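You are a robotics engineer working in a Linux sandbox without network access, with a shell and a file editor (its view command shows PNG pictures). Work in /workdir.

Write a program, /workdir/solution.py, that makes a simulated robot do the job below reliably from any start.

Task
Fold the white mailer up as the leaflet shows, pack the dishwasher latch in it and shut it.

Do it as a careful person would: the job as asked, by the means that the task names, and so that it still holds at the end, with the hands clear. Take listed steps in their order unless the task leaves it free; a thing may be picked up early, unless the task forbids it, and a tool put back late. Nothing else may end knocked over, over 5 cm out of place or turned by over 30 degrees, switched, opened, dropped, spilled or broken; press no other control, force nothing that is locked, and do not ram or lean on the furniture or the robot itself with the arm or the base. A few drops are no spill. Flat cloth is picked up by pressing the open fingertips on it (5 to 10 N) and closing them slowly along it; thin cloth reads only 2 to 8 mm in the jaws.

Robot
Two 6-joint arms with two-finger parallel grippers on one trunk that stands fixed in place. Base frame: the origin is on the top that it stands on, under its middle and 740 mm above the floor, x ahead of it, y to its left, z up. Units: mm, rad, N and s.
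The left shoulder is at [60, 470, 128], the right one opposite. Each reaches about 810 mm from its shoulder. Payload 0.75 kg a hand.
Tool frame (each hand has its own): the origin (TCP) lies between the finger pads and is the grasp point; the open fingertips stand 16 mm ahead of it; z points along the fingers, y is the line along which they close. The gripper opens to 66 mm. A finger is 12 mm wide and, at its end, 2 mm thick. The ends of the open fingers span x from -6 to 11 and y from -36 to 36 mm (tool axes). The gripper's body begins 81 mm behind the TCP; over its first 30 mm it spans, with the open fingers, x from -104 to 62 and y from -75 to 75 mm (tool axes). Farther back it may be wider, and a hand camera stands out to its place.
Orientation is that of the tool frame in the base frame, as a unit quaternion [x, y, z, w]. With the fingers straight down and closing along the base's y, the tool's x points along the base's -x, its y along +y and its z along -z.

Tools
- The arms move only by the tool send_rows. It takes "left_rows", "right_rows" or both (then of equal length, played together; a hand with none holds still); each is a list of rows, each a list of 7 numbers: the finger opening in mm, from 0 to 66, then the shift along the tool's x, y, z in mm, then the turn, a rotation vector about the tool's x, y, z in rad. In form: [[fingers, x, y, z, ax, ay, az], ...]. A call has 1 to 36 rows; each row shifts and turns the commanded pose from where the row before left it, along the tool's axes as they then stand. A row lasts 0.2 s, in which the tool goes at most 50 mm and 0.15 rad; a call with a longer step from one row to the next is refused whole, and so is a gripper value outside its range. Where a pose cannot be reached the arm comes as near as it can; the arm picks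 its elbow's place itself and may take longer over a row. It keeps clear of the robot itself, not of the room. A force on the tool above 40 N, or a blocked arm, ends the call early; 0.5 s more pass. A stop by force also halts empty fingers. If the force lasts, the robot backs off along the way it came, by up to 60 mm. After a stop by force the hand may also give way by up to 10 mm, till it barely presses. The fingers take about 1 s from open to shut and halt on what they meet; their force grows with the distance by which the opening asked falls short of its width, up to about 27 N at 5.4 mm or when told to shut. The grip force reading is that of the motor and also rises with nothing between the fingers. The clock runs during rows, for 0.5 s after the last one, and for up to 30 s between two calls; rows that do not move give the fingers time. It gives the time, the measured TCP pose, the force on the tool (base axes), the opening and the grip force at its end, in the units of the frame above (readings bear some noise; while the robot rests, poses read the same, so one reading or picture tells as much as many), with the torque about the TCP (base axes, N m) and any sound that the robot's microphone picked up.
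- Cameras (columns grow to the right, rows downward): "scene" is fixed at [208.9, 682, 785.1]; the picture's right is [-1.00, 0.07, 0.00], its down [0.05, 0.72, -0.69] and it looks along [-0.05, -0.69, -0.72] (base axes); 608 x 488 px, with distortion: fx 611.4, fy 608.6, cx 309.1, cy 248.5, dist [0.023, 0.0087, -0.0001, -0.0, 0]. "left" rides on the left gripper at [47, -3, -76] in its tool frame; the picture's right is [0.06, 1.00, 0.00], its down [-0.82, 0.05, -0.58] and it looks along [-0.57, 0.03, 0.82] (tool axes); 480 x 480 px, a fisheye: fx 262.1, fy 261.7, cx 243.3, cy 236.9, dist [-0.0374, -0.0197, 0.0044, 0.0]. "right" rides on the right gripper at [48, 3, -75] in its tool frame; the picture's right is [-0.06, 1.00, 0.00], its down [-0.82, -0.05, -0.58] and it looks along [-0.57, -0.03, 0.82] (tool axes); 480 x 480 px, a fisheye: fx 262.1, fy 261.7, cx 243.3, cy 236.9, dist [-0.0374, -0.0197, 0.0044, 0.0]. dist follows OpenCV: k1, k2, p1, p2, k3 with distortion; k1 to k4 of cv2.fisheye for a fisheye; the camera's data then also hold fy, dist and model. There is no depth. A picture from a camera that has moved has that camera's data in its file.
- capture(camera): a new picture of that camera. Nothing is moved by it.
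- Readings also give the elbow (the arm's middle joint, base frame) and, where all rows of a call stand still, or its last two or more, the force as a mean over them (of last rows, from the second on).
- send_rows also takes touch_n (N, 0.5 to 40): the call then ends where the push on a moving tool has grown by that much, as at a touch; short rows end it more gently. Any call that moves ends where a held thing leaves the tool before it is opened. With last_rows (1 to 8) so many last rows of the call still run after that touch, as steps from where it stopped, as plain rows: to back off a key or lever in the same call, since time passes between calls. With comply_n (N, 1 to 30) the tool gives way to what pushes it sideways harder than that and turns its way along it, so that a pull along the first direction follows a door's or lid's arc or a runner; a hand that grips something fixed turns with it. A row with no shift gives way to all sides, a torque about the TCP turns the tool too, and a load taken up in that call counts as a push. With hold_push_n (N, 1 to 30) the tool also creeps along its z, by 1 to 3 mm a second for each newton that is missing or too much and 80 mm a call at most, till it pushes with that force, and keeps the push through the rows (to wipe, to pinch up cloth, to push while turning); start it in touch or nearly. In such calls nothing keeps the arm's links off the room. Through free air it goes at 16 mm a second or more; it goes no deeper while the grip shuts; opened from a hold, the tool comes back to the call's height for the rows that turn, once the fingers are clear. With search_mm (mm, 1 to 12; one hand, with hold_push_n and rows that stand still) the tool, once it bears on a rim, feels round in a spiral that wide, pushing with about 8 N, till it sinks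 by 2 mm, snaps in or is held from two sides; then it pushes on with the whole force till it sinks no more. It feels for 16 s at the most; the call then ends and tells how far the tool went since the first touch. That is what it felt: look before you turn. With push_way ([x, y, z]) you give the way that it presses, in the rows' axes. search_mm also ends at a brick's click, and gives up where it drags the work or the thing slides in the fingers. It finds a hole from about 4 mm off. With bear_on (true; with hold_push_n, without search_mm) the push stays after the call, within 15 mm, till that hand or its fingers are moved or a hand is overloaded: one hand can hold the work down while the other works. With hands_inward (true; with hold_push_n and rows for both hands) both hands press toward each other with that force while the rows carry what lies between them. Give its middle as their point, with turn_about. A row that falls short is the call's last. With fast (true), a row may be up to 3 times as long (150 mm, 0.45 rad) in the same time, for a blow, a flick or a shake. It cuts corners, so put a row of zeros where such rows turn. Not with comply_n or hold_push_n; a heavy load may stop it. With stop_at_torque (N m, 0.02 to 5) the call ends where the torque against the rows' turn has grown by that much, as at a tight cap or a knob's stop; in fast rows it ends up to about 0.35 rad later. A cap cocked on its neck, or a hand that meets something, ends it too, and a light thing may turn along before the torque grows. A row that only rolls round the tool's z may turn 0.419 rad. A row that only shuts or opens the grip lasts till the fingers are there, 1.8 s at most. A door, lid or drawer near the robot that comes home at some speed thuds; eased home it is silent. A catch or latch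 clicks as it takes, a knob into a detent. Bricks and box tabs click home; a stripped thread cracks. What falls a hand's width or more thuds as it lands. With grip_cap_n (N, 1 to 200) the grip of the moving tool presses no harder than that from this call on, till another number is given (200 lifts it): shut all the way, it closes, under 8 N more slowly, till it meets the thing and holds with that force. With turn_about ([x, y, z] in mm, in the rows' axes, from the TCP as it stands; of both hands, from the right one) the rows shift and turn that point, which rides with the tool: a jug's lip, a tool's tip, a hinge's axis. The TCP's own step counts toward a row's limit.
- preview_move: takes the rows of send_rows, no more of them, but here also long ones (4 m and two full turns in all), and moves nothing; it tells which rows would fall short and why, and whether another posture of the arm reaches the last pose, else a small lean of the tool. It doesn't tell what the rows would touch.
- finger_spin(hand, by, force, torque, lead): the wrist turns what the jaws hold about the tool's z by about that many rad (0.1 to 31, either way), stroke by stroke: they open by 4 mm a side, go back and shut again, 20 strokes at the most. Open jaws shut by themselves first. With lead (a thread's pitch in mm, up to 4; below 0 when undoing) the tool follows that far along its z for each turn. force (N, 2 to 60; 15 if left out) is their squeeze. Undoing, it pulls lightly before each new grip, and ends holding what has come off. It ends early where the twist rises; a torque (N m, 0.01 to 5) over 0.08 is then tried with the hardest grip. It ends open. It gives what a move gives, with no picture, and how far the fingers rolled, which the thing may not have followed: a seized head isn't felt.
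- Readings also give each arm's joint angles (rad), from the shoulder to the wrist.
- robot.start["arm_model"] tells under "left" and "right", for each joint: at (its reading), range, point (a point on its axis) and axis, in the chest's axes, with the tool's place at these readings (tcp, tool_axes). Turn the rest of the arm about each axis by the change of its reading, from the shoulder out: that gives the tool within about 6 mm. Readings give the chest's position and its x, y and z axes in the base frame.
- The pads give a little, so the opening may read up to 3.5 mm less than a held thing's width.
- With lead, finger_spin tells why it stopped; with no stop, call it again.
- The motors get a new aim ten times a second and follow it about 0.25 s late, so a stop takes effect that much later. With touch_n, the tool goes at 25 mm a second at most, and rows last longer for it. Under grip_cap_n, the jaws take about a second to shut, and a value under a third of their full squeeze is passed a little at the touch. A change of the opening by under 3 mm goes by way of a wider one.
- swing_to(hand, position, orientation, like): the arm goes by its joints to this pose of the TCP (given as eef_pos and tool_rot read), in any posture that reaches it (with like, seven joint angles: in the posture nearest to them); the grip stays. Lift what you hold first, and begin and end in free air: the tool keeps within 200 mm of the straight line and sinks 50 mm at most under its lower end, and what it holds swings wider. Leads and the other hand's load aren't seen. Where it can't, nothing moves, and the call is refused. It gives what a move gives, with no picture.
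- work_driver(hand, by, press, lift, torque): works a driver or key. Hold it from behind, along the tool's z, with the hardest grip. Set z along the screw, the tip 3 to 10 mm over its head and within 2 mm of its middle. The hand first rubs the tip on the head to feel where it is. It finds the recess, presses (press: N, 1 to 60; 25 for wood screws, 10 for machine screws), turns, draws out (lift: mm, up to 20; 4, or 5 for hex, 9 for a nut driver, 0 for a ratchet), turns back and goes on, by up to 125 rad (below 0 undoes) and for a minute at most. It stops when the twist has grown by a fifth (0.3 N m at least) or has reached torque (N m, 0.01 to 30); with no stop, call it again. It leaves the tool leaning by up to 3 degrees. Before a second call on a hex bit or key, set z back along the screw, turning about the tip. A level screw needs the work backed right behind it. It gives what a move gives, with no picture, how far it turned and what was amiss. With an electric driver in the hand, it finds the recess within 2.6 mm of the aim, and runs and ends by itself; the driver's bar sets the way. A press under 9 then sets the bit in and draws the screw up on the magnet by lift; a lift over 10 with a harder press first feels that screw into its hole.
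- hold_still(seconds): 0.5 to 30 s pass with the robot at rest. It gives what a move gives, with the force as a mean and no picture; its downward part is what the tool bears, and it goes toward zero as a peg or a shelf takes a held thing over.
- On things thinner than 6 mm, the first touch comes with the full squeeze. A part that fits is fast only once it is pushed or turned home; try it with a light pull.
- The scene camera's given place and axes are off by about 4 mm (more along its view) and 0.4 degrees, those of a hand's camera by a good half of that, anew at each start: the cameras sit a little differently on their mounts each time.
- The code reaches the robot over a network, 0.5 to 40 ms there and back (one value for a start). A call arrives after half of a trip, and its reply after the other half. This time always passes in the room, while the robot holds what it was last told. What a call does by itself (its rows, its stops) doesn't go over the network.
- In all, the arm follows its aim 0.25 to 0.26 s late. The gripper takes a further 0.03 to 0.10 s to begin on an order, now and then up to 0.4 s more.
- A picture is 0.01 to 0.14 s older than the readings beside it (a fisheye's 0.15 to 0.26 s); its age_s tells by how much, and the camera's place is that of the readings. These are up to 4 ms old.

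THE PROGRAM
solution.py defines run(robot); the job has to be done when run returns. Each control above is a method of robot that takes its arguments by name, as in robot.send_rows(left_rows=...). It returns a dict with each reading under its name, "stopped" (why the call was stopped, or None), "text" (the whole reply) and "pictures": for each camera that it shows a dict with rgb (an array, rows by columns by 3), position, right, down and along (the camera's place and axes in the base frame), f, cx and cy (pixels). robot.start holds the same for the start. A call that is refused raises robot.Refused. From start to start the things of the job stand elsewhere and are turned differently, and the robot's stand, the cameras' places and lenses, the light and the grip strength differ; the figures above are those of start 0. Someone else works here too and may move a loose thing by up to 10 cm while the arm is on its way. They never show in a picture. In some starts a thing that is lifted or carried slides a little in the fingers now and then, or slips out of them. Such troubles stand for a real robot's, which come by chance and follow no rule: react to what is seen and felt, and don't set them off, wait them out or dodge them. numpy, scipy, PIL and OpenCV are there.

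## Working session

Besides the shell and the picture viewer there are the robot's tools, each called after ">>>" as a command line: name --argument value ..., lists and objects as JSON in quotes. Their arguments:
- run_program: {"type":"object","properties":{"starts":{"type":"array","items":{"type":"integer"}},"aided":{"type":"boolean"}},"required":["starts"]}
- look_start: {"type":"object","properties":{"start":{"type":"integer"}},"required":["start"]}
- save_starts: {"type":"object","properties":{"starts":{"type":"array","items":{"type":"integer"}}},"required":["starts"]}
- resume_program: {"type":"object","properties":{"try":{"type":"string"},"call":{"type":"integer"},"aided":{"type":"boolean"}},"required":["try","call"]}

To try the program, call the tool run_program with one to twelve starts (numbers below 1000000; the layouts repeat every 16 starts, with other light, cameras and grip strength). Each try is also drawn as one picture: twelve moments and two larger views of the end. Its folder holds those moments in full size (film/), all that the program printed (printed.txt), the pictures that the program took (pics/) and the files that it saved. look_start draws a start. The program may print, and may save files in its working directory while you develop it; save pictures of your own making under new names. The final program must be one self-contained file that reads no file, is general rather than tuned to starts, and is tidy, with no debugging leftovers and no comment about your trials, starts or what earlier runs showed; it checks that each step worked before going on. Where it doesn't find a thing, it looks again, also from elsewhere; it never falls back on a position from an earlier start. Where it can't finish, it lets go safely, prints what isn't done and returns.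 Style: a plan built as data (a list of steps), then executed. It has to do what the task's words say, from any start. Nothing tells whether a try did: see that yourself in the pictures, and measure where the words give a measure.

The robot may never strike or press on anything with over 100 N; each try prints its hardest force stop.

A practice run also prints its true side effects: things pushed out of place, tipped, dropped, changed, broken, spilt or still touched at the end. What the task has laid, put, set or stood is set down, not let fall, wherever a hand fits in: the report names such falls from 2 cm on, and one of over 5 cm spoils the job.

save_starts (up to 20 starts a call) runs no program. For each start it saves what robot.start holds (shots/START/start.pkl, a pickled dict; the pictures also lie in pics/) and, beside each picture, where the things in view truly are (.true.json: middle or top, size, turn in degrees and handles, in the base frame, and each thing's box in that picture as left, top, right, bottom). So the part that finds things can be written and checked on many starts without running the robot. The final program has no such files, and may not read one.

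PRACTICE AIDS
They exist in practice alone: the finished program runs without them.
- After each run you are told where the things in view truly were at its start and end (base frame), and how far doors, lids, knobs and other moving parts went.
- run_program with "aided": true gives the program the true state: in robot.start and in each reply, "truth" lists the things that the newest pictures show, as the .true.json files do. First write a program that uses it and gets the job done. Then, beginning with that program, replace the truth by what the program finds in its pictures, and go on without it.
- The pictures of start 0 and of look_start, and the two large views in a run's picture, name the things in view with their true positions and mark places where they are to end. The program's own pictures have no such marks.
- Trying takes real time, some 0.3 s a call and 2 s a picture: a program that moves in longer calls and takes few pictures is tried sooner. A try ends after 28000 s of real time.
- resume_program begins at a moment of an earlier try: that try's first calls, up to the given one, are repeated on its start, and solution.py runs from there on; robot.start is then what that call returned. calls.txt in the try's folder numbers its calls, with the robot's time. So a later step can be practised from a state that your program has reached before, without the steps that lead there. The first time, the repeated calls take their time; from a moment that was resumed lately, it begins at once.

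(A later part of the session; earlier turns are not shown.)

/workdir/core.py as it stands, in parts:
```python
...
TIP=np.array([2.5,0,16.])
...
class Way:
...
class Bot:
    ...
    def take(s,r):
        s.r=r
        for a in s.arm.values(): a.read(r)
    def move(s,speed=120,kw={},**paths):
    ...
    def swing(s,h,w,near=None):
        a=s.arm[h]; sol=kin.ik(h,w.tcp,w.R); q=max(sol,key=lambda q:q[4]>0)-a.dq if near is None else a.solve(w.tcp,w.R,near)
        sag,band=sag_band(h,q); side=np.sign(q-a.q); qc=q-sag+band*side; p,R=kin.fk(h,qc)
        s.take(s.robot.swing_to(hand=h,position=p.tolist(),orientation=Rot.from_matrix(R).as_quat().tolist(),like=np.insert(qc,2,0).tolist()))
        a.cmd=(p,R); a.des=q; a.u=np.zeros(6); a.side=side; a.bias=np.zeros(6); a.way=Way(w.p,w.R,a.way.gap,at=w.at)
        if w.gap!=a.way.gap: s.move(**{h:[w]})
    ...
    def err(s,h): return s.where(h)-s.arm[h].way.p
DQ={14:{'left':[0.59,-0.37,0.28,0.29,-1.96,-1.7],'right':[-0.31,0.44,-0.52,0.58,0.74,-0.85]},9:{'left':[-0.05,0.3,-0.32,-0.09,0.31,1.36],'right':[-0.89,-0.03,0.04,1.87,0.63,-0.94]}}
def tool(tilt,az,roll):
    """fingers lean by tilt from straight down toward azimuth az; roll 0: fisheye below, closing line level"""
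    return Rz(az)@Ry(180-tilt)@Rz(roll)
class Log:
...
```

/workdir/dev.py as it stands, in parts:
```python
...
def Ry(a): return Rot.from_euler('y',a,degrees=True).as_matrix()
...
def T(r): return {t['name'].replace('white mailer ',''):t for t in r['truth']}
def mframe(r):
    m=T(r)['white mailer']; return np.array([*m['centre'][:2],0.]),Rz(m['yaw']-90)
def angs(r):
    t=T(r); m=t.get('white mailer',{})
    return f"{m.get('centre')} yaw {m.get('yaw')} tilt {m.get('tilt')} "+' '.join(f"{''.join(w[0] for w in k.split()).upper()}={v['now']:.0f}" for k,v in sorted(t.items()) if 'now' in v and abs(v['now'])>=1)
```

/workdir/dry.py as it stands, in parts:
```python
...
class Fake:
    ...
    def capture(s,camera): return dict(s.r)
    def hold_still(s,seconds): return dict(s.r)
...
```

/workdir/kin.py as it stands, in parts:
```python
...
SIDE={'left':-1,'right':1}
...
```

```bash
cd /workdir && ls && cat core.py
```

```text
__pycache__
core.py
dev.py
dry.py
fit0.py
geo.py
kin.py
lg.sh
model.py
mont.py
pics
runs
shots
solution.py
start0
t1.py
t2.py
tmp
import numpy as np, pickle, cv2
from scipy.spatial.transform import Rotation as Rot
import kin
from kin import SIDE
from dev import unit,frame,Rx,Ry,Rz,pose,T,mframe,angs
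TIP=np.array([2.5,0,16.])
GIVE=np.radians([0.14,0.14,0.25,0.6,0.6,1.0])   # rad per N m
def gravity(h,q):
    p,R,pts,ax=kin.chain(h,q); ms=[(0.8,(pts[1]+pts[2])/2,1),(0.8,(pts[2]+pts[3])/2,3),(0.9,pts[3]+R@[-10,0,70],5)]
    return np.array([sum(ax[j]@np.cross(c-pts[j],[0,0,-9.8*m]) for m,c,k in ms if k>=j) for j in range(6)])/1000
def sag_band(h,q):
    G=gravity(h,q)
    return np.radians([0,0.11+0.135*G[1],-0.4+0.265*G[2],0.75*G[3],0.5*G[4],0]),np.radians([0.28,0.16+0.072*abs(G[1]),0.48,0.17,0.13,0.25])
class Way:
    def __init__(s,p,R,gap=0,push=(0,0,0),at=TIP):
        s.p=np.array(p,float); s.R=R; s.gap=gap; s.push=np.array(push,float); s.at=np.array(at,float)
    @property
    def tcp(s): return s.p-s.R@s.at
class Arm:
    def __init__(s,h,r):
        s.h=h; s.dq=np.zeros(6); s.read(r); s.sync()
    def read(s,r):
        q=kin.joints(r,s.h); sol=kin.ik(s.h,*pose(r,s.h)); q2=min(sol,key=lambda a:abs(a-q).sum()) if sol else q
        s.q=(q+q2)/2 if abs(q2-q).max()<.004 else q; s.gap=r[s.h+'_finger_gap']
    def sync(s):
        s.des=s.q.copy(); s.u=np.zeros(6); s.side=np.zeros(6); s.cmd=kin.fk(s.h,s.q-sag_band(s.h,s.q)[0]); s.bias=np.zeros(6)
        p,R=s.true(); s.way=Way(p+R@TIP,R,66 if s.gap>60 else max(0,s.gap))
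    def true(s): return kin.fk(s.h,s.q+s.dq)
    def solve(s,p,R,near):
        sol=kin.ik(s.h,p,R)
        if not sol: raise ValueError(f'{s.h} cannot reach {p}')
        return min(sol,key=lambda a:abs(a-near).sum())-s.dq
    def row(s,w):
        q=s.solve(w.tcp,w.R,s.des); sag,band=sag_band(s.h,q)
        if abs(q-s.des).max()>1: print('JUMP',s.h,q,s.des)
        tau=kin.jac(s.h,q).T@np.r_[w.push,np.cross(w.R@w.at,w.push)]/1000; u=tau*GIVE
        s.side=np.clip(s.side+(q+u-s.des-s.u)/np.radians(0.08),-1,1); s.des=q; s.u=u
        p,R=kin.fk(s.h,q-sag+band*s.side+u+s.bias); p0,R0=s.cmd; s.cmd=(p,R); s.way=w
        return [float(np.clip(w.gap,0,66)),*map(float,R0.T@(p-p0)),*map(float,Rot.from_matrix(R0.T@R).as_rotvec())]
def blend(a,b,f):
    R=a.R@Rot.from_rotvec(Rot.from_matrix(a.R.T@b.R).as_rotvec()*f).as_matrix(); p0=a.tcp+a.R@b.at
    return Way(p0+(b.p-p0)*f,R,a.gap+(b.gap-a.gap)*f,a.push+(b.push-a.push)*f,b.at)
class Bot:
    def __init__(s,robot):
        s.robot=robot; s.r=robot.start; s.arm={h:Arm(h,s.r) for h in SIDE}
    def take(s,r):
        s.r=r
        for a in s.arm.values(): a.read(r)
    def move(s,speed=120,kw={},**paths):
        rows={h:[] for h in paths}
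        for i in range(max(map(len,paths.values()))):
            seg={h:(s.arm[h].way,w[min(i,len(w)-1)]) for h,w in paths.items()}
            n=max(max(np.linalg.norm(b.tcp-a.tcp)/(speed*.2),np.linalg.norm(Rot.from_matrix(a.R.T@b.R).as_rotvec())/min(.11,speed*.002),abs(b.gap-a.gap)/14,np.linalg.norm(b.push-a.push)/4) for a,b in seg.values())
            n=max(1,int(np.ceil(n-1e-6)))
            for h,(a,b) in seg.items(): rows[h]+=[s.arm[h].row(blend(a,b,(k+1)/n)) for k in range(n)]
        n=len(next(iter(rows.values())))
        for i in range(0,n,36):
            s.take(s.robot.send_rows(**{h+'_rows':v[i:i+36] for h,v in rows.items()},**kw))
            if s.r['stopped']:
                print('STOP',s.r['stopped'])
                for h in paths: s.arm[h].sync()
                return False
        return True
    def swing(s,h,w,near=None):
        a=s.arm[h]; sol=kin.ik(h,w.tcp,w.R); q=max(sol,key=lambda q:q[4]>0)-a.dq if near is None else a.solve(w.tcp,w.R,near)
        sag,band=sag_band(h,q); side=np.sign(q-a.q); qc=q-sag+band*side; p,R=kin.fk(h,qc)
        s.take(s.robot.swing_to(hand=h,position=p.tolist(),orientation=Rot.from_matrix(R).as_quat().tolist(),like=np.insert(qc,2,0).tolist()))
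        a.cmd=(p,R); a.des=q; a.u=np.zeros(6); a.side=side; a.bias=np.zeros(6); a.way=Way(w.p,w.R,a.way.gap,at=w.at)
        if w.gap!=a.way.gap: s.move(**{h:[w]})
    def where(s,h):
        a=s.arm[h]; p,R=a.true(); return p+R@a.way.at
    def err(s,h): return s.where(h)-s.arm[h].way.p
DQ={14:{'left':[0.59,-0.37,0.28,0.29,-1.96,-1.7],'right':[-0.31,0.44,-0.52,0.58,0.74,-0.85]},9:{'left':[-0.05,0.3,-0.32,-0.09,0.31,1.36],'right':[-0.89,-0.03,0.04,1.87,0.63,-0.94]}}
def tool(tilt,az,roll):
    """fingers lean by tilt from straight down toward azimuth az; roll 0: fisheye below, closing line level"""
    return Rz(az)@Ry(180-tilt)@Rz(roll)
class Log:
    def __init__(s): s.f=open('log.txt','w')
    def __call__(s,*a): print(*a,file=s.f,flush=True)

def low(R,gap):
    """the lower fingertip"""
    return TIP+[0,-np.sign(R[2,1])*(gap/2+1),0]
```

```bash
cd /workdir && cat kin.py dev.py model.py solution.py dry.py lg.sh mont.py
```

```text
import numpy as np
from scipy.spatial.transform import Rotation as Rot
L1,L2,L3,BEND=305.9,300.0,200.0,0.1961
SIDE={'left':-1,'right':1}
LIM=np.array([[-3.05,3.05],[-1.81,1.22],[0.04,3.10],[-3.05,3.05],[-1.83,2.19],[-3.05,3.05]])
def rz(a): c,s=np.cos(a),np.sin(a); return np.array([[c,-s,0],[s,c,0],[0,0,1.]])
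def ry(a): c,s=np.cos(a),np.sin(a); return np.array([[c,0,s],[0,1,0],[-s,0,c]])
def shoulder(h): return np.array([60.,-470*SIDE[h],128])
def chain(h,q):
    s=SIDE[h]; p0=shoulder(h); R0=rz(s*q[0]); R1=R0@ry(q[1])
    pe=p0+R1@ry(BEND)@[0,0,L1]; R2=R1@ry(q[2]); pw=pe+R2[:,2]*L2
    R3=R2@rz(s*q[3]); R4=R3@ry(q[4]); R5=R4@rz(s*q[5])
    pts=np.array([p0,p0,pe,pw,pw,pw]); ax=np.array([[0,0,s],R0[:,1],R0[:,1],s*R2[:,2],R3[:,1],s*R4[:,2]])
    return pw+R5[:,2]*L3,R5,pts,ax
def fk(h,q): return chain(h,q)[:2]
def jac(h,q):
    p,R,pts,ax=chain(h,q); return np.vstack([np.cross(ax,p-pts).T,ax.T])
def ik(h,p,R):
    """all solutions (elbow up), within limits"""
    s=SIDE[h]; w=p-R[:,2]*L3-shoulder(h); d=np.linalg.norm(w)
    c=(d*d-L1*L1-L2*L2)/(2*L1*L2)
    if abs(c)>1: return []
    e=np.arccos(c); az=np.arctan2(w[1],w[0]); t=np.arctan2(np.hypot(w[0],w[1]),w[2])
    q1=t-np.arctan2(L2*np.sin(e),L1+L2*np.cos(e))-BEND; q2=e+BEND
    W=(rz(az)@ry(q1+q2)).T@R; out=[]
    b=np.arccos(np.clip(W[2,2],-1,1))
    for sg in (1,-1):
        q=np.array([s*az,q1,q2,s*np.arctan2(sg*W[1,2],sg*W[0,2]),sg*b,s*np.arctan2(sg*W[2,1],-sg*W[2,0])])
        if np.all(q>=LIM[:,0]) and np.all(q<=LIM[:,1]): out.append(q)
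    return out
def joints(r,h): q=r[h+'_joint angles']; return np.array([q[0],q[1],q[3],q[4],q[5],q[6]])
import numpy as np, time, pickle, cv2, os
from scipy.spatial.transform import Rotation as Rot
np.set_printoptions(precision=1,suppress=True,linewidth=200)
def Rz(a): return Rot.from_euler('z',a,degrees=True).as_matrix()
def Ry(a): return Rot.from_euler('y',a,degrees=True).as_matrix()
def Rx(a): return Rot.from_euler('x',a,degrees=True).as_matrix()
def unit(v): v=np.asarray(v,float); return v/np.linalg.norm(v)
def frame(z,x):
    z=unit(z); x=np.asarray(x,float); x=unit(x-z*(x@z)); return np.stack([x,np.cross(z,x),z],1)
def pose(r,h): return np.array(r[h+'_eef_pos']), Rot.from_quat(r[h+'_tool_rot']).as_matrix()
class Dev:
    def __init__(s,robot):
        s.robot=robot; s.r=robot.start
        s.cmd={h:pose(s.r,h) for h in('left','right')}; s.g={h:66 for h in s.cmd}
    def rows(s,h,way,step,ang):
        p,R=s.cmd[h]; out=[]
        for p1,R1,g in way:
            p1=np.asarray(p1,float)
            rv=Rot.from_matrix(R.T@R1).as_rotvec()
            n=max(1,int(np.ceil(max(np.linalg.norm(p1-p)/step,np.linalg.norm(rv)/ang))))
            for i in range(n):
                Ri=R@Rot.from_rotvec(rv*i/n).as_matrix()
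                out.append([float(g),*map(float,Ri.T@(p1-p)/n),*map(float,rv/n)])
            p,R=p1,R1
        s.cmd[h]=(p,R); s.g[h]=g
        return out
    def go(s,step=40,ang=0.14,kw={},**ways):
        rows={h:s.rows(h,w,step,ang) for h,w in ways.items()}
        n=max(map(len,rows.values()))
        for h in rows: rows[h]+=[[s.g[h],0,0,0,0,0,0]]*(n-len(rows[h]))
        for i in range(0,n,36):
            s.r=s.robot.send_rows(**{h+'_rows':v[i:i+36] for h,v in rows.items()},**kw)
            if s.r['stopped']: print('STOP',s.r['stopped'])
        return s.r
    def show(s,h,tag=''):
        p,R=pose(s.r,h); pc,Rc=s.cmd[h]
        print(tag,h,'read',p,'err',p-pc,np.degrees(Rot.from_matrix(R@Rc.T).as_rotvec()),'F',s.r[h+'_ft_force'],'gap',s.r[h+'_finger_gap'])
def T(r): return {t['name'].replace('white mailer ',''):t for t in r['truth']}
def mframe(r):
    m=T(r)['white mailer']; return np.array([*m['centre'][:2],0.]),Rz(m['yaw']-90)
def angs(r):
    t=T(r); m=t.get('white mailer',{})
    return f"{m.get('centre')} yaw {m.get('yaw')} tilt {m.get('tilt')} "+' '.join(f"{''.join(w[0] for w in k.split()).upper()}={v['now']:.0f}" for k,v in sorted(t.items()) if 'now' in v and abs(v['now'])>=1)
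import numpy as np, cv2
from scipy.spatial.transform import Rotation as Rot
HALF=1.5
def _panels():
    P={}
    def add(name,parent,at,axis,poly): P[name]=dict(parent=parent,at=np.array([*at,HALF],float),axis=np.array([*axis,0],float),poly=np.array(poly,float))
    def sym(half): return half+[(x,-y) for x,y in half[::-1]]
    add('base',None,(0,0),(0,1),sym([(56.5,90),(56.5,93.4),(-56.5,93.4),(-56.5,90)]))
    notch=[(107-10.3*np.cos(a),10.3*np.sin(a)) for a in np.radians([15,40,65,90])]
    add('front','base',(56.5,0),(0,-1),sym(notch+[(107,90),(56.5,90)]))
    add('back','base',(-56.5,0),(0,1),sym([(-56.5,90),(-107.7,90),(-107.7,82)]))
    add('lid','back',(-107.7,0),(0,1),sym([(-107.7,82),(-218,82),(-218,76.5)]))
    add('tuck','lid',(-218,0),(0,1),sym([(-218,76.5),(-245,76.5),(-253.5,73.5),(-259.5,67.5),(-262,59)]))
    for s,n in((1,'+'),(-1,'-')):
        def m(poly): return [(x,s*y) for x,y in poly][::s]
        ear=[(59.5,90),(104,90),(103,116),(88.5,141),(62.5,141),(59.5,138)]
        add('fear'+n,'front',(0,s*90),(s,0),m(ear))
        add('bear'+n,'back',(0,s*90),(s,0),m([(-x,y) for x,y in ear][::-1]))
        add('outer'+n,'base',(0,s*93.4),(s,0),m([(-57,93.4),(57,93.4),(57,144.4),(-57,144.4)]))
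        add('top'+n,'outer'+n,(0,s*144.4),(s,0),m([(-54,144.4),(54,144.4),(54,151.1),(-54,151.1)]))
        add('inner'+n,'top'+n,(0,s*151.1),(s,0),m([(-53.5,151.1),(53.5,151.1),(51,198.5),(40,198.5),(39,201.5),(20,201.5),(19,198.5),(-19,198.5),(-20,201.5),(-39,201.5),(-40,198.5),(-51,198.5)]))
        add('wing'+n,'lid',(0,s*82),(s,0),m([(-209.5,82),(-109.5,82),(-112,90),(-118,98),(-129,107.5),(-156,123),(-196,123)]))
    return P
PANELS=_panels()
SLOTS=[np.array([(a*18,b*83.5),(a*41,b*83.5),(a*41,b*87.8),(a*18,b*87.8)],float)[::-a*b] for a in(1,-1) for b in(1,-1)]
def frames(ang):
    F={}
    for n,p in PANELS.items():
        if p['parent'] is None: F[n]=(np.eye(3),np.zeros(3)); continue
        R0,t0=F[p['parent']]; R=Rot.from_rotvec(p['axis']*np.radians(ang.get(n,0))).as_matrix()
        F[n]=(R0@R,R0@(p['at']-R@p['at'])+t0)
    return F
def inside(poly,pts):
    x,y=pts[:,0,None],pts[:,1,None]; a=poly; b=np.roll(poly,-1,0)
    with np.errstate(all='ignore'):
        c=((a[:,1]>y)!=(b[:,1]>y))&(x<(b[:,0]-a[:,0])*(y-a[:,1])/(b[:,1]-a[:,1])+a[:,0])
    return c.sum(1)%2==1
def _samples(step=4):
    out=[]
    for k,(n,p) in enumerate(PANELS.items()):
        for poly in [p['poly']]+(SLOTS if n=='base' else []):
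            for a,b in zip(poly,np.roll(poly,-1,0)):
                L=np.linalg.norm(b-a)
                if L<2: continue
                t=(b-a)/L; nr=np.array([t[1],-t[0]]); m=max(1,int(L/(step if poly is p['poly'] else step/2)))
                for f in (np.arange(m)+.5)/m:
                    q=a+f*(b-a); o=(q+0.5*nr)[None]
                    if any(inside(r['poly'],o)[0] for r in PANELS.values()) and poly is p['poly']: continue
                    out.append([k,*q,*t])
    return np.array(out)
SAMPLES=_samples()
def project(cam,P):
    """P in camera axes"""
    x,y,z=P[...,0],P[...,1],P[...,2]; d=cam['dist']
    if cam['model']=='fisheye':
        r=np.hypot(x,y)+1e-9;t=np.minimum(np.arctan2(r,z),1.4);t2=t*t;k=t*(1+t2*(d[0]+t2*(d[1]+t2*(d[2]+t2*d[3]))))/r
        a,b=x*k,y*k
    else:
        z=np.maximum(z,1);a=x/z;b=y/z;r2=a*a+b*b;k=1+d[0]*r2+d[1]*r2**2+d[4]*r2**3
        a,b=a*k+2*d[2]*a*b+d[3]*(r2+2*a*a),b*k+d[2]*(r2+2*b*b)+2*d[3]*a*b
    return np.stack([cam['f']*a+cam['cx'],cam['fy']*b+cam['cy']],-1)
def campose(cam): return np.array(cam['position'],float),np.stack([cam['right'],cam['down'],cam['along']],1)
import os,sys
sys.path.insert(0,'/workdir')
from core import *
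def run(robot):
    b=Bot(robot); log=Log()
    for h in SIDE: b.arm[h].dq=np.radians(DQ[9][h])
    c,M=mframe(robot.start); robot.capture(camera='scene')
    def W(p,R,g=0,push=(0,0,0),at=TIP): return Way(c+M@np.array(p,float),M@R,g,M@np.array(push,float),at)
    def st(tag): log(tag,'L',M.T@b.err('left'),'R',M.T@b.err('right'),angs(b.r))
    Rh=tool(40,-70,0); Rs=tool(45,140,90)
    b.swing('right',W([120,-40,40],Rs,14)); b.swing('left',W([-10,45,50],Rh,66)); st('above')
    b.move(left=[W([-10,45,12],Rh,66),W([-10,45,3],Rh,66,push=[0,0,-20])],speed=30); st('hold')
    def arc(a,r,push=0,off=0,dn=0):
        a=np.radians(a); u=np.array([np.cos(a),0,np.sin(a)]); n=np.array([np.sin(a),0,-np.cos(a)])
        return W(np.array([56.5,-40,1.5])+r*u+off*n,Rs,14,-push*u+[0,0,-dn],low(Rs,14))
    for N in (7,10,13,16,20):
        b.move(right=[arc(15,64),arc(5,58),arc(-1,56,dn=2)],speed=40); st('down')
        b.move(right=[arc(-1,53,dn=1),arc(-1,53,N,dn=0)],speed=30); st(('edge',N))
        if N==7: robot.capture(camera='right')
        for a in (2,5,10,20,30,40,50):
            b.move(right=[arc(a,53,N)],speed=30); st(a)
            if a>=10 and T(b.r)['front wall']['now']<1: break
        b.move(right=[arc(a,65)],speed=30); st('rel')
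        if T(b.r)['front wall']['now']>8: break
    robot.capture(camera='right');robot.capture(camera='scene')
    if T(b.r)['front wall']['now']<8: return
    b.move(right=[arc(25,70),arc(4,60),arc(4,46)],speed=50); st('under')
    a0=4
    for top in (60,90,120,140,155,170):
        for a in range(a0+10,top+9,10):
            b.move(right=[arc(min(a,top),42,0,3)],speed=50)
            if a>top-20: st(min(a,top))
        if top in(120,170): robot.capture(camera='scene')
        a0=int(top*.45)-10
        b.move(right=[arc(a,42,0,3) for a in range(top,a0,-10)],speed=60); st('released')
    for i in range(2): b.take(robot.hold_still(seconds=10)); st('wait')
"""dry.py START : runs solution.py against a fake robot (kinematics only)"""
import sys,json,pickle,runpy,os,numpy as np,kin,core
from scipy.spatial.transform import Rotation as Rot
from geo import truths
class Fake:
    class Refused(Exception): pass
    def __init__(s,i):
        s.start=pickle.load(open(f'/workdir/shots/{i}/start.pkl','rb')); s.start['truth']=list(truths(i).values()); s.r=dict(s.start); s.n=0; s.t=0
        s.q={h:kin.joints(s.r,h) for h in kin.SIDE}; s.cmd={h:kin.fk(h,s.q[h]-core.sag_band(h,s.q[h])[0]) for h in kin.SIDE}
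    def set(s,h,near=None):
        sol=kin.ik(h,*s.cmd[h])
        if not sol: print('cmd out of reach',h,s.cmd[h][0]); return
        q=min(sol,key=lambda a:abs(a-(s.q[h] if near is None else near)).sum()); q=q+core.sag_band(h,q)[0]; s.q[h]=q; p,R=kin.fk(h,q)
        s.r[h+'_eef_pos']=p.tolist(); s.r[h+'_tool_rot']=Rot.from_matrix(R).as_quat().tolist(); s.r[h+'_joint angles']=np.insert(q,2,0).tolist()
    def send_rows(s,**kw):
        s.n+=1
        for h in kin.SIDE:
            for r in kw.get(h+'_rows',[]):
                assert np.linalg.norm(r[1:4])<=50 and np.linalg.norm(r[4:])<=.15,r
                p,R=s.cmd[h]; s.cmd[h]=(p+R@r[1:4],R@Rot.from_rotvec(r[4:]).as_matrix()); s.set(h); s.r[h+'_finger_gap']=r[0]
        return dict(s.r)
    def swing_to(s,hand,position,orientation,like=None):
        s.n+=1; s.cmd[hand]=(np.array(position),Rot.from_quat(orientation).as_matrix()); s.set(hand,np.delete(like,2) if like else None); return dict(s.r)
    def capture(s,camera): return dict(s.r)
    def hold_still(s,seconds): return dict(s.r)
f=Fake(int(sys.argv[1])); run=runpy.run_path('/workdir/solution.py')['run']; os.chdir('/workdir/tmp'); run(f); print('dry ok',f.n,'calls')
#!/bin/bash
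# print log of the newest run(s)
d=$(ls -d /workdir/runs/* | tail -${1:-1})
for x in $d; do echo == $x; cat $x/log.txt; done
import sys,cv2,numpy as np,glob
# mont.py out cols scale files...
out,cols,sc=sys.argv[1],int(sys.argv[2]),float(sys.argv[3])
fs=sys.argv[4:]
ims=[]
for f in fs:
    im=cv2.imread(f); im=cv2.resize(im,None,fx=sc,fy=sc,interpolation=cv2.INTER_CUBIC if sc>1 else cv2.INTER_AREA)
    cv2.putText(im,f.split('/')[-1][:-4],(3,14),0,0.5,(0,255,255),1); ims.append(im)
H=max(i.shape[0] for i in ims);W=max(i.shape[1] for i in ims)
ims=[cv2.copyMakeBorder(i,0,H-i.shape[0],0,W-i.shape[1],0) for i in ims]
while len(ims)%cols: ims.append(ims[0]*0)
cv2.imwrite(out,np.vstack([np.hstack(ims[i:i+cols]) for i in range(0,len(ims),cols)]))
```

```bash
cd /workdir && cat fit0.py geo.py t1.py; ls runs; ls shots/0 shots/0/pics; cat shots/0/pics/000_scene.true.json | head -c 5000
```

```text
from model import *
from dev import *
def sample(img,uv): 
    uv=uv.astype(np.float32); return cv2.remap(img,uv[...,0],uv[...,1],cv2.INTER_LINEAR,borderMode=cv2.BORDER_REPLICATE)
P3=np.c_[SAMPLES[:,1:3],np.full(len(SAMPLES),3.)]; N3=np.c_[SAMPLES[:,4],-SAMPLES[:,3],np.zeros(len(SAMPLES))]; T3=np.c_[SAMPLES[:,3:5],np.zeros(len(SAMPLES))]
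def prep(cam):
    im=cam['rgb'].astype(np.float32); b=im[...,2]
    g=np.log(cv2.GaussianBlur(b,(0,0),0.8)+25)
    dark=(cv2.GaussianBlur(im.max(2),(0,0),1.5)<62).astype(np.uint8)
    dark=cv2.dilate(cv2.morphologyEx(dark,cv2.MORPH_OPEN,np.ones((13,13))),np.ones((5,5))) if cam['model']=='fisheye' else dark*0
    return cv2.GaussianBlur(b,(0,0),0.7),g,dark.astype(np.float32)
def fitcam(cam,p,R,pivot,dbg=None):
    b,g,dark=prep(cam); H,W=g.shape
    def pose_(x):
        D=Rot.from_rotvec(x[3:]).as_matrix(); return pivot+D@(p-pivot)+x[:3],D@R
    def pr(x,P):
        pp,RR=pose_(x); return project(cam,(P-pp)@RR)
    def nor(x):
        uv=pr(x,P3); t=pr(x,P3+T3*.5)-uv; t/=np.linalg.norm(t,axis=1)[:,None]+1e-9; n=np.c_[t[:,1],-t[:,0]]
        n*=np.sign(np.sum(n*(pr(x,P3+N3*.5)-uv),1))[:,None]
        ok=(uv[:,0]>3)&(uv[:,0]<W-4)&(uv[:,1]>3)&(uv[:,1]<H-4)&(sample(dark,uv[None])[0]<.5)
        return uv,n,ok
    def refine(x,rs):
        for rng in rs:
            uv,n,ok=nor(x); s=np.arange(-rng-1,rng+1.01,0.5 if rng<6 else 1)
            pts=uv[:,None]+n[:,None]*s[None,:,None]; pf=sample(g if rng>3 else b,pts); dk=sample(dark,pts)
            gr=(pf[:,:-2]-pf[:,2:])/(s[2]-s[0])*(dk[:,1:-1]<.5)
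            if rng<=3: gr=gr/(pf.mean(1)[:,None]+25)
            k=np.clip(np.argmax(np.minimum(gr,.25)*np.exp(-.5*(s[1:-1]/rng/1.0)**2)+.05*gr,1),1,gr.shape[1]-2); i=np.arange(len(k))
            g0,g1,g2=gr[i,k-1],gr[i,k],gr[i,k+1]; e=s[1:-1][k]+np.clip(.5*(g0-g2)/np.minimum(g0-2*g1+g2,-1e-6),-1,1)*(s[1]-s[0])
            good=ok&(g1>.06)
            J=np.stack([np.sum((pr(x+dx,P3)-uv)*n,1)/dx.sum() for dx in np.diag([.1,.1,.1,.001,.001,.001])],1)
            Pm=np.diag([1/12.]*3+[1/.08]*3)**2*4; dx=np.zeros(6)
            for it in range(6):
                r=e-J@dx; w=good/(1+(r/(0.3*rng*(.8**it)+.2))**2)**1.5
                dx=np.linalg.solve(J.T@(J*w[:,None])+Pm,J.T@(w*e)-Pm@x)
            x=x+dx
        r=e-J@dx
        return x,(good&(abs(r)<1)).sum(),ok.sum(),r,good
    starts=[np.zeros(6)]+[np.r_[0,0,0,s*0.06*np.eye(3)[k]] for k in range(3) for s in(1,-1)]+[np.r_[s*9*np.eye(3)[k],0,0,0] for k in range(3) for s in(1,-1)]
    best=max((refine(x,[24,16,10,6,4]) for x in starts),key=lambda t:t[1])
    x,n,m,r,good=refine(best[0],[4,3,2,2])
    if dbg is not None:
        o=cv2.resize(cam['rgb'][...,::-1].copy(),None,fx=1,fy=1); uv=pr(x,P3)
        for (u,v),gd,rr in zip(uv,good,r): cv2.circle(o,(int(u+.5),int(v+.5)),1,(0,200,0) if gd and abs(rr)<1 else (0,0,255),-1)
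        dbg.append(o)
    return (*pose_(x),n,m)
if __name__=='__main__':
    out={}
    for s in (14,9):
        L=pickle.load(open(f'runs/006_start{s}/log.pkl','rb')); dbg=[]; res=[]
        for h,r,cam in L:
            c,M=mframe(r); p,R=campose(cam); p=M.T@(p-c); R=M.T@R
            piv=M.T@(pose(r,h)[0]-c) if h!='scene' else np.zeros(3)
            p1,R1,n,m=fitcam(cam,p,R,piv,dbg); D=R1@R.T
            print(h,n,m,'tcp err',M@(p1+D@(piv-p)-piv),'rot',M@np.degrees(Rot.from_matrix(D).as_rotvec()),'tool',np.degrees(Rot.from_matrix(D).as_rotvec())@M.T@pose(r,h)[1] if h!='scene' else '')
            res.append((h,r,cam,p1,R1,n,m))
        out[s]=res
    pickle.dump(out,open('tmp/cal.pkl','wb'))
    cv2.imwrite('tmp/a.png',np.vstack([np.hstack(dbg[1+i*16:4+i*16]) for i in range(2)]))
import json,pickle,numpy as np,cv2
def truths(i):
    T={}
    for c in ['scene','left','right']:
        for t in json.load(open(f'shots/{i}/pics/000_{c}.true.json'))['things']: T[t['name']]=t
    return T
def Rz(a): return np.array([[np.cos(a),-np.sin(a),0],[np.sin(a),np.cos(a),0],[0,0,1]])
def proj(cam,P):
    P=np.asarray(P,float)-np.array(cam['position'])
    x=P@np.array(cam['right']);y=P@np.array(cam['down']);z=P@np.array(cam['along'])
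    d=cam['dist']
    if cam['model']=='fisheye':
        r=np.hypot(x,y)+1e-9;t=np.arctan2(r,z);td=t*(1+d[0]*t**2+d[1]*t**4+d[2]*t**6+d[3]*t**8)
        a=x/r*td;b=y/r*td
    else:
        a=x/z;b=y/z;r2=a*a+b*b;k=1+d[0]*r2+d[1]*r2**2+d[4]*r2**3
        a,b=a*k+2*d[2]*a*b+d[3]*(r2+2*a*a),b*k+d[2]*(r2+2*b*b)+2*d[3]*a*b
    return np.stack([cam['f']*a+cam['cx'],cam['fy']*b+cam['cy']],-1)
from fit0 import *
import kin
from scipy.optimize import least_squares
C=pickle.load(open('tmp/cal.pkl','rb'))
s=4.0
X,Y=np.meshgrid(np.arange(-270,115,1/s),np.arange(-10,210,1/s),indexing='ij')
acc=0;ws=0
for st in C:
    for h,r,cam,p,R,n,m in C[st]:
        if h=='scene': continue
        b,g,dark=prep(cam)
        for sg in(1,-1):
            P=(np.stack([X,Y*sg,0*X+3],-1)-p); d=np.linalg.norm(P,axis=-1); uv=project(cam,P@R)
            w=(p[2]/d/d)**3*(np.hypot(uv[...,0]-240,uv[...,1]-240)<235)*(sample(dark,uv)<.1)
            acc=acc+sample(cam['rgb'].astype(np.float32),uv)*w[...,None]; ws=ws+w
o=np.ascontiguousarray((acc/ws[...,None]).astype(np.uint8)[...,::-1])
for poly in [p['poly'] for p in PANELS.values()]+SLOTS:
    cv2.polylines(o,[np.int32(np.c_[(poly[:,1]+10)*s,(poly[:,0]+270)*s]*16)],True,(255,0,0),1,cv2.LINE_AA,4)
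cv2.imwrite('tmp/a.png',cv2.rotate(o,cv2.ROTATE_90_COUNTERCLOCKWISE))
np.set_printoptions(precision=2)
for st in C:
  for h in('left','right'):
    D=[]
    for hh,r,cam,p,R,n,m in C[st]:
        if hh!=h: continue
        c,M=mframe(r); pt,Rt=pose(r,h); pc,Rc=campose(cam); q=kin.joints(r,h); q=min(kin.ik(h,pt,Rt),key=lambda a:abs(a-q).sum())
        D.append((q,Rt.T@(pc-pt),Rt.T@Rc,c+M@p,M@R,np.r_[r[h+'_ft_force'],1000*np.array(r[h+'_wrist_torque'])],c))
    mp=np.mean([d[1] for d in D],0); mR=Rot.from_matrix([d[2] for d in D]).mean().as_matrix()
    print(st,h,'mount',mp,np.std([d[1] for d in D],0))
    def grav(q):
        p,R,pts,ax=kin.chain(h,q); ms=[(0.8,(pts[1]+pts[2])/2,1),(0.8,(pts[2]+pts[3])/2,3),(0.9,pts[3]+R@[-10,0,70],5)]
        return np.array([sum(ax[j]@np.cross(c-pts[j],[0,0,-9.8*m]) for m,c,k in ms if k>=j) for j in range(6)])/1000
    for mode in range(4):
        def res(x):
            out=[]
            for q,_,_,p,R,F,c in D:
                fr=kin.jac(h,q).T@F/1000
                qq=q+x[:6]+(mode>0)*x[12:18]*grav(q)+(mode==2)*x[18:24]*np.sign(grav(q))+(mode==3)*x[18:24]*np.tanh(fr*3)
                pt,Rt=kin.fk(h,qq); W=kin.rz(x[26])
                out+=[*(pt+Rt@(mp+x[6:9])-(c+W@(p-c)+[x[24],x[25],0])),*(Rot.from_matrix(Rt@Rot.from_rotvec(x[9:12]).as_matrix()@mR@(W@R).T).as_rotvec()*150)]
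            return np.r_[out,x[:6]*20,x[6:9]*.4,x[9:12]*150,x[12:24]*20,x[24:26]*2,x[26]*100]
        f=least_squares(res,np.zeros(27),x_scale='jac'); r=f.fun[:6*len(D)].reshape(-1,6); x=f.x
        print('  ',mode,'rms',r.std(0)*[1,1,1,.38,.38,.38],'dq',np.degrees(x[:6]),'mount',x[6:9],np.degrees(x[9:12]),np.degrees(x[12:18]) if mode else'',np.degrees(x[18:24]) if mode>1 else '')
002_start14
003_start14
004_start14
005_start14
006_start14
006_start9
007_start14
007_start9
008_start9
009_start9
010_start9
011_start9
012_start9
shots/0:
pics
start.pkl

shots/0/pics:
000_left.json
000_left.png
000_left.true.json
000_right.json
000_right.png
000_right.true.json
000_scene.json
000_scene.png
000_scene.true.json
{"time_s": 0.0, "things": [{"name": "white mailer", "centre": [142.0, -12.0, 2.0], "size": [186.0, 113.0, 3.0], "yaw": 84.0, "tilt": 0, "foot_top_z": [0.0, 3.0], "box": [282, 231, 352, 315]}, {"name": "dishwasher latch", "centre": [146.0, 270.0, 12.0], "size": [93.0, 40.0, 24.0], "yaw": -144.0, "tilt": 0, "foot_top_z": [0.0, 24.0], "box": [300, 391, 360, 448]}, {"name": "white mailer inside", "top": [138.0, -11.0, 3.0], "size": [142.0, 86.0], "yaw": 84.0}, {"name": "white mailer front wall", "centre": [223.0, -21.0, 2.0], "moves": "turns", "axis": [-0.11, -0.99, 0.0], "pivot": [198.0, -18.0, 2.0], "now": 0.0, "shut_open": [90.0, 0.0], "box": [251, 231, 288, 305]}, {"name": "white mailer right front ear", "centre": [235.0, 93.0, 2.0], "handles": [[233.0, 114.0, 2.0]], "moves": "turns", "axis": [0.99, -0.11, 0.0], "pivot": [234.0, 69.0, 2.0], "now": -0.0, "shut_open": [90.0, 0.0]}, {"name": "white mailer right outer wall", "centre": [155.0, 107.0, 2.0], "moves": "turns", "axis": [0.99, -0.11, 0.0], "pivot": [153.0, 81.0, 2.0], "now": -0.0, "shut_open": [90.0, 0.0], "box":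 [338, 314, 352, 316]}, {"name": "white mailer left front ear", "centre": [210.0, -134.0, 2.0], "handles": [[204.0, -154.0, 2.0]], "moves": "turns", "axis": [-0.99, 0.11, 0.0], "pivot": [215.0, -110.0, 2.0], "now": -0.0, "shut_open": [90.0, 0.0], "box": [261, 212, 288, 232]}, {"name": "white mailer right wall top", "centre": [159.0, 135.0, 2.0], "moves": "turns", "axis": [0.99, -0.11, 0.0], "pivot": [158.0, 132.0, 2.0], "now": 0.0, "shut_open": [90.0, 0.0]}, {"name": "white mailer right inner wall", "centre": [162.0, 164.0, 2.0], "handles": [[164.0, 181.0, 2.0]], "moves": "turns", "axis": [0.99, -0.11, 0.0], "pivot": [159.0, 139.0, 2.0], "now": 0.0, "shut_open": [90.0, 0.0]}, {"name": "white mailer left outer wall", "centre": [129.0, -130.0, 2.0], "moves": "turns", "axis": [-0.99, 0.11, 0.0], "pivot": [132.0, -104.0, 2.0], "now": -0.0, "shut_open": [90.0, 0.0], "box": [287, 211, 351, 232]}, {"name": "white mailer back wall", "centre": [61.0, -2.0, 2.0], "moves": "turns", "axis": [0.11, 0.99, 0.0], "pivot": [86.0, -5.0, 2.0], "now": -0.0, "shut_open": [90.0, 0.0], "box": [350, 234, 384, 314]}, {"name": "white mailer right back ear", "centre": [75.0, 111.0, 2.0], "handles": [[81.0, 130.0, 2.0]], "moves": "turns", "axis": [0.99, -0.11, 0.0], "pivot": [70.0, 87.0, 2.0], "now": 0.0, "shut_open": [90.0, 0.0], "box": [354, 313, 383, 321]}, {"name": "white mailer left wall top", "centre": [126.0, -158.0, 2.0], "moves": "turns", "axis": [-0.99, 0.11, 0.0], "pivot": [126.0, -155.0, 2.0], "now": 0.0, "shut_open": [90.0, 0.0], "box": [291, 209, 348, 213]}, {"name": "white mailer left inner wall", "centre": [123.0, -187.0, 2.0], "handles": [[121.0, -204.0, 2.0]], "moves": "turns", "axis": [-0.99, 0.11, 0.0], "pivot": [126.0, -162.0, 2.0], "now": 0.0, "shut_open": [90.0, 0.0], "box":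 [291, 192, 348, 211]}, {"name": "white mailer left back ear", "centre": [49.0, -117.0, 2.0], "handles": [[51.0, -137.0, 2.0]], "moves": "turns", "axis": [-0.99, 0.11, 0.0], "pivot": [50.0, -92.0, 2.0], "now": 0.0, "shut_open": [90.0, 0.0], "box": [352, 213, 378, 235]}, {"name": "white mailer lid", "centre": [-19.0, 6.0, 2.0], "moves": "turns", "axis": [0.11, 0.99, 0.0], "pivot": [35.0, 0.0, 2.0], "now": -0.0, "shut_open": [90.0, 0.0], "box": [379, 237, 449, 310]}]}
```

View /workdir/start0/pics/000_scene.png

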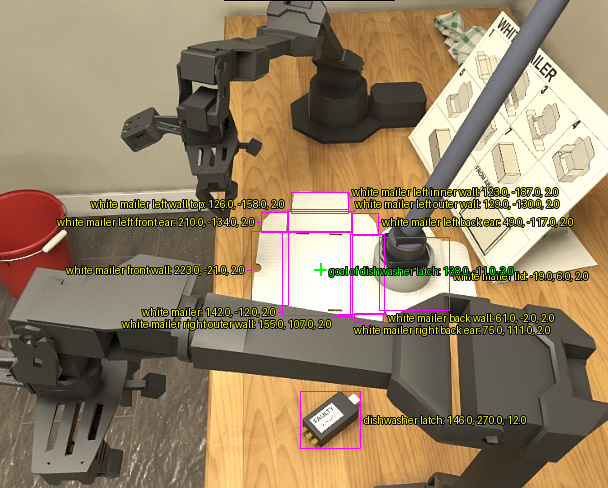

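View /workdir/runs/008_start14/film.png

```text
The path /workdir/runs/008_start14/film.png does not exist. Please provide a valid path.
```

```bash
cd /workdir && cat > solution.py <<'EOF'
import os,sys
sys.path.insert(0,'/workdir')
from core import *
def run(robot):
    b=Bot(robot); log=Log()
    for h in SIDE: b.arm[h].dq=np.radians(DQ[9][h])
    c,M=mframe(robot.start); robot.capture(camera='scene')
    def W(p,R,g=0,push=(0,0,0),at=TIP): return Way(c+M@np.array(p,float),M@R,g,M@np.array(push,float),at)
    def st(tag): log(tag,'L',M.T@b.err('left'),'R',M.T@b.err('right'),'gap',b.r['right_finger_gap'],angs(b.r))
    Rh=tool(40,-90,0)
    def Rs(t): return Ry(-t)@tool(0,90,0)
    def pad(R,g,sgn): return TIP+[0,sgn*np.sign(R[0,1])*g/2,0]
    def pinch(t,x=45,z=3,g=66,gc=None,dn=0): return W([x,-45,z],Rs(t),g if gc is None else gc,[0,0,-dn],pad(Rs(t),g,-1))
    b.swing('right',pinch(-2,z=50)); b.swing('left',W([-30,65,50],Rh,66)); st('above')
    b.move(right=[pinch(-2,z=12),pinch(-2,z=3,dn=20)],speed=30); st('press'); robot.capture(camera='left')
    b.move(right=[pinch(-2,g=61,gc=0,dn=20)],speed=30,kw=dict(grip_cap_n=10)); st('pinch')
    for t in (0,3,6,10,20,30):
        b.move(right=[pinch(t,g=60,gc=0,dn=20)],speed=30); st(t)
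    robot.capture(camera='left')
    b.move(right=[pinch(30,g=66,dn=10)],speed=30); st('open')
    b.move(right=[pinch(30,z=30),pinch(0,z=50,x=50)],speed=80); st('up')
    c,M=mframe(b.r)
    b.move(left=[W([-30,65,12],Rh,66),W([-30,65,3],Rh,66,push=[0,0,-20])],speed=30); st('hold')
    R=Rs(0)
    def arc(a,r,push=0,off=0,dn=0):
        a=np.radians(a); u=np.array([np.cos(a),0,np.sin(a)]); n=np.array([np.sin(a),0,-np.cos(a)])
        return W(np.array([56.5,-45,1.5])+r*u+off*n-[0,0,dn],R,66,-push*u,pad(R,66,1))
    b.move(right=[arc(30,66),arc(2,56)],speed=40); st('down')
    b.move(right=[arc(2,50,6)],speed=40); st('in')
    for a in (10,20,30,40,50,60):
        b.move(right=[arc(a,50-a/8,6-a/12,1.5)],speed=30); st(a)
    a0=60
    for top in (90,120,140,155,170,180):
        for a in range(a0+10,top+9,10):
            b.move(right=[arc(min(a,top),40,0,0)],speed=50)
            if a>top-20: st(min(a,top))
        if top in(120,170): robot.capture(camera='scene'); robot.capture(camera='left')
        a0=int(top*.45)-10
        b.move(right=[arc(a,40,0,0) for a in range(top,70,-10)]+[arc(a0,60)],speed=60); st('released')
    for i in range(2): b.take(robot.hold_still(seconds=10)); st('wait')
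EOF
python dry.py 9
```

```text
dry ok 83 calls
```

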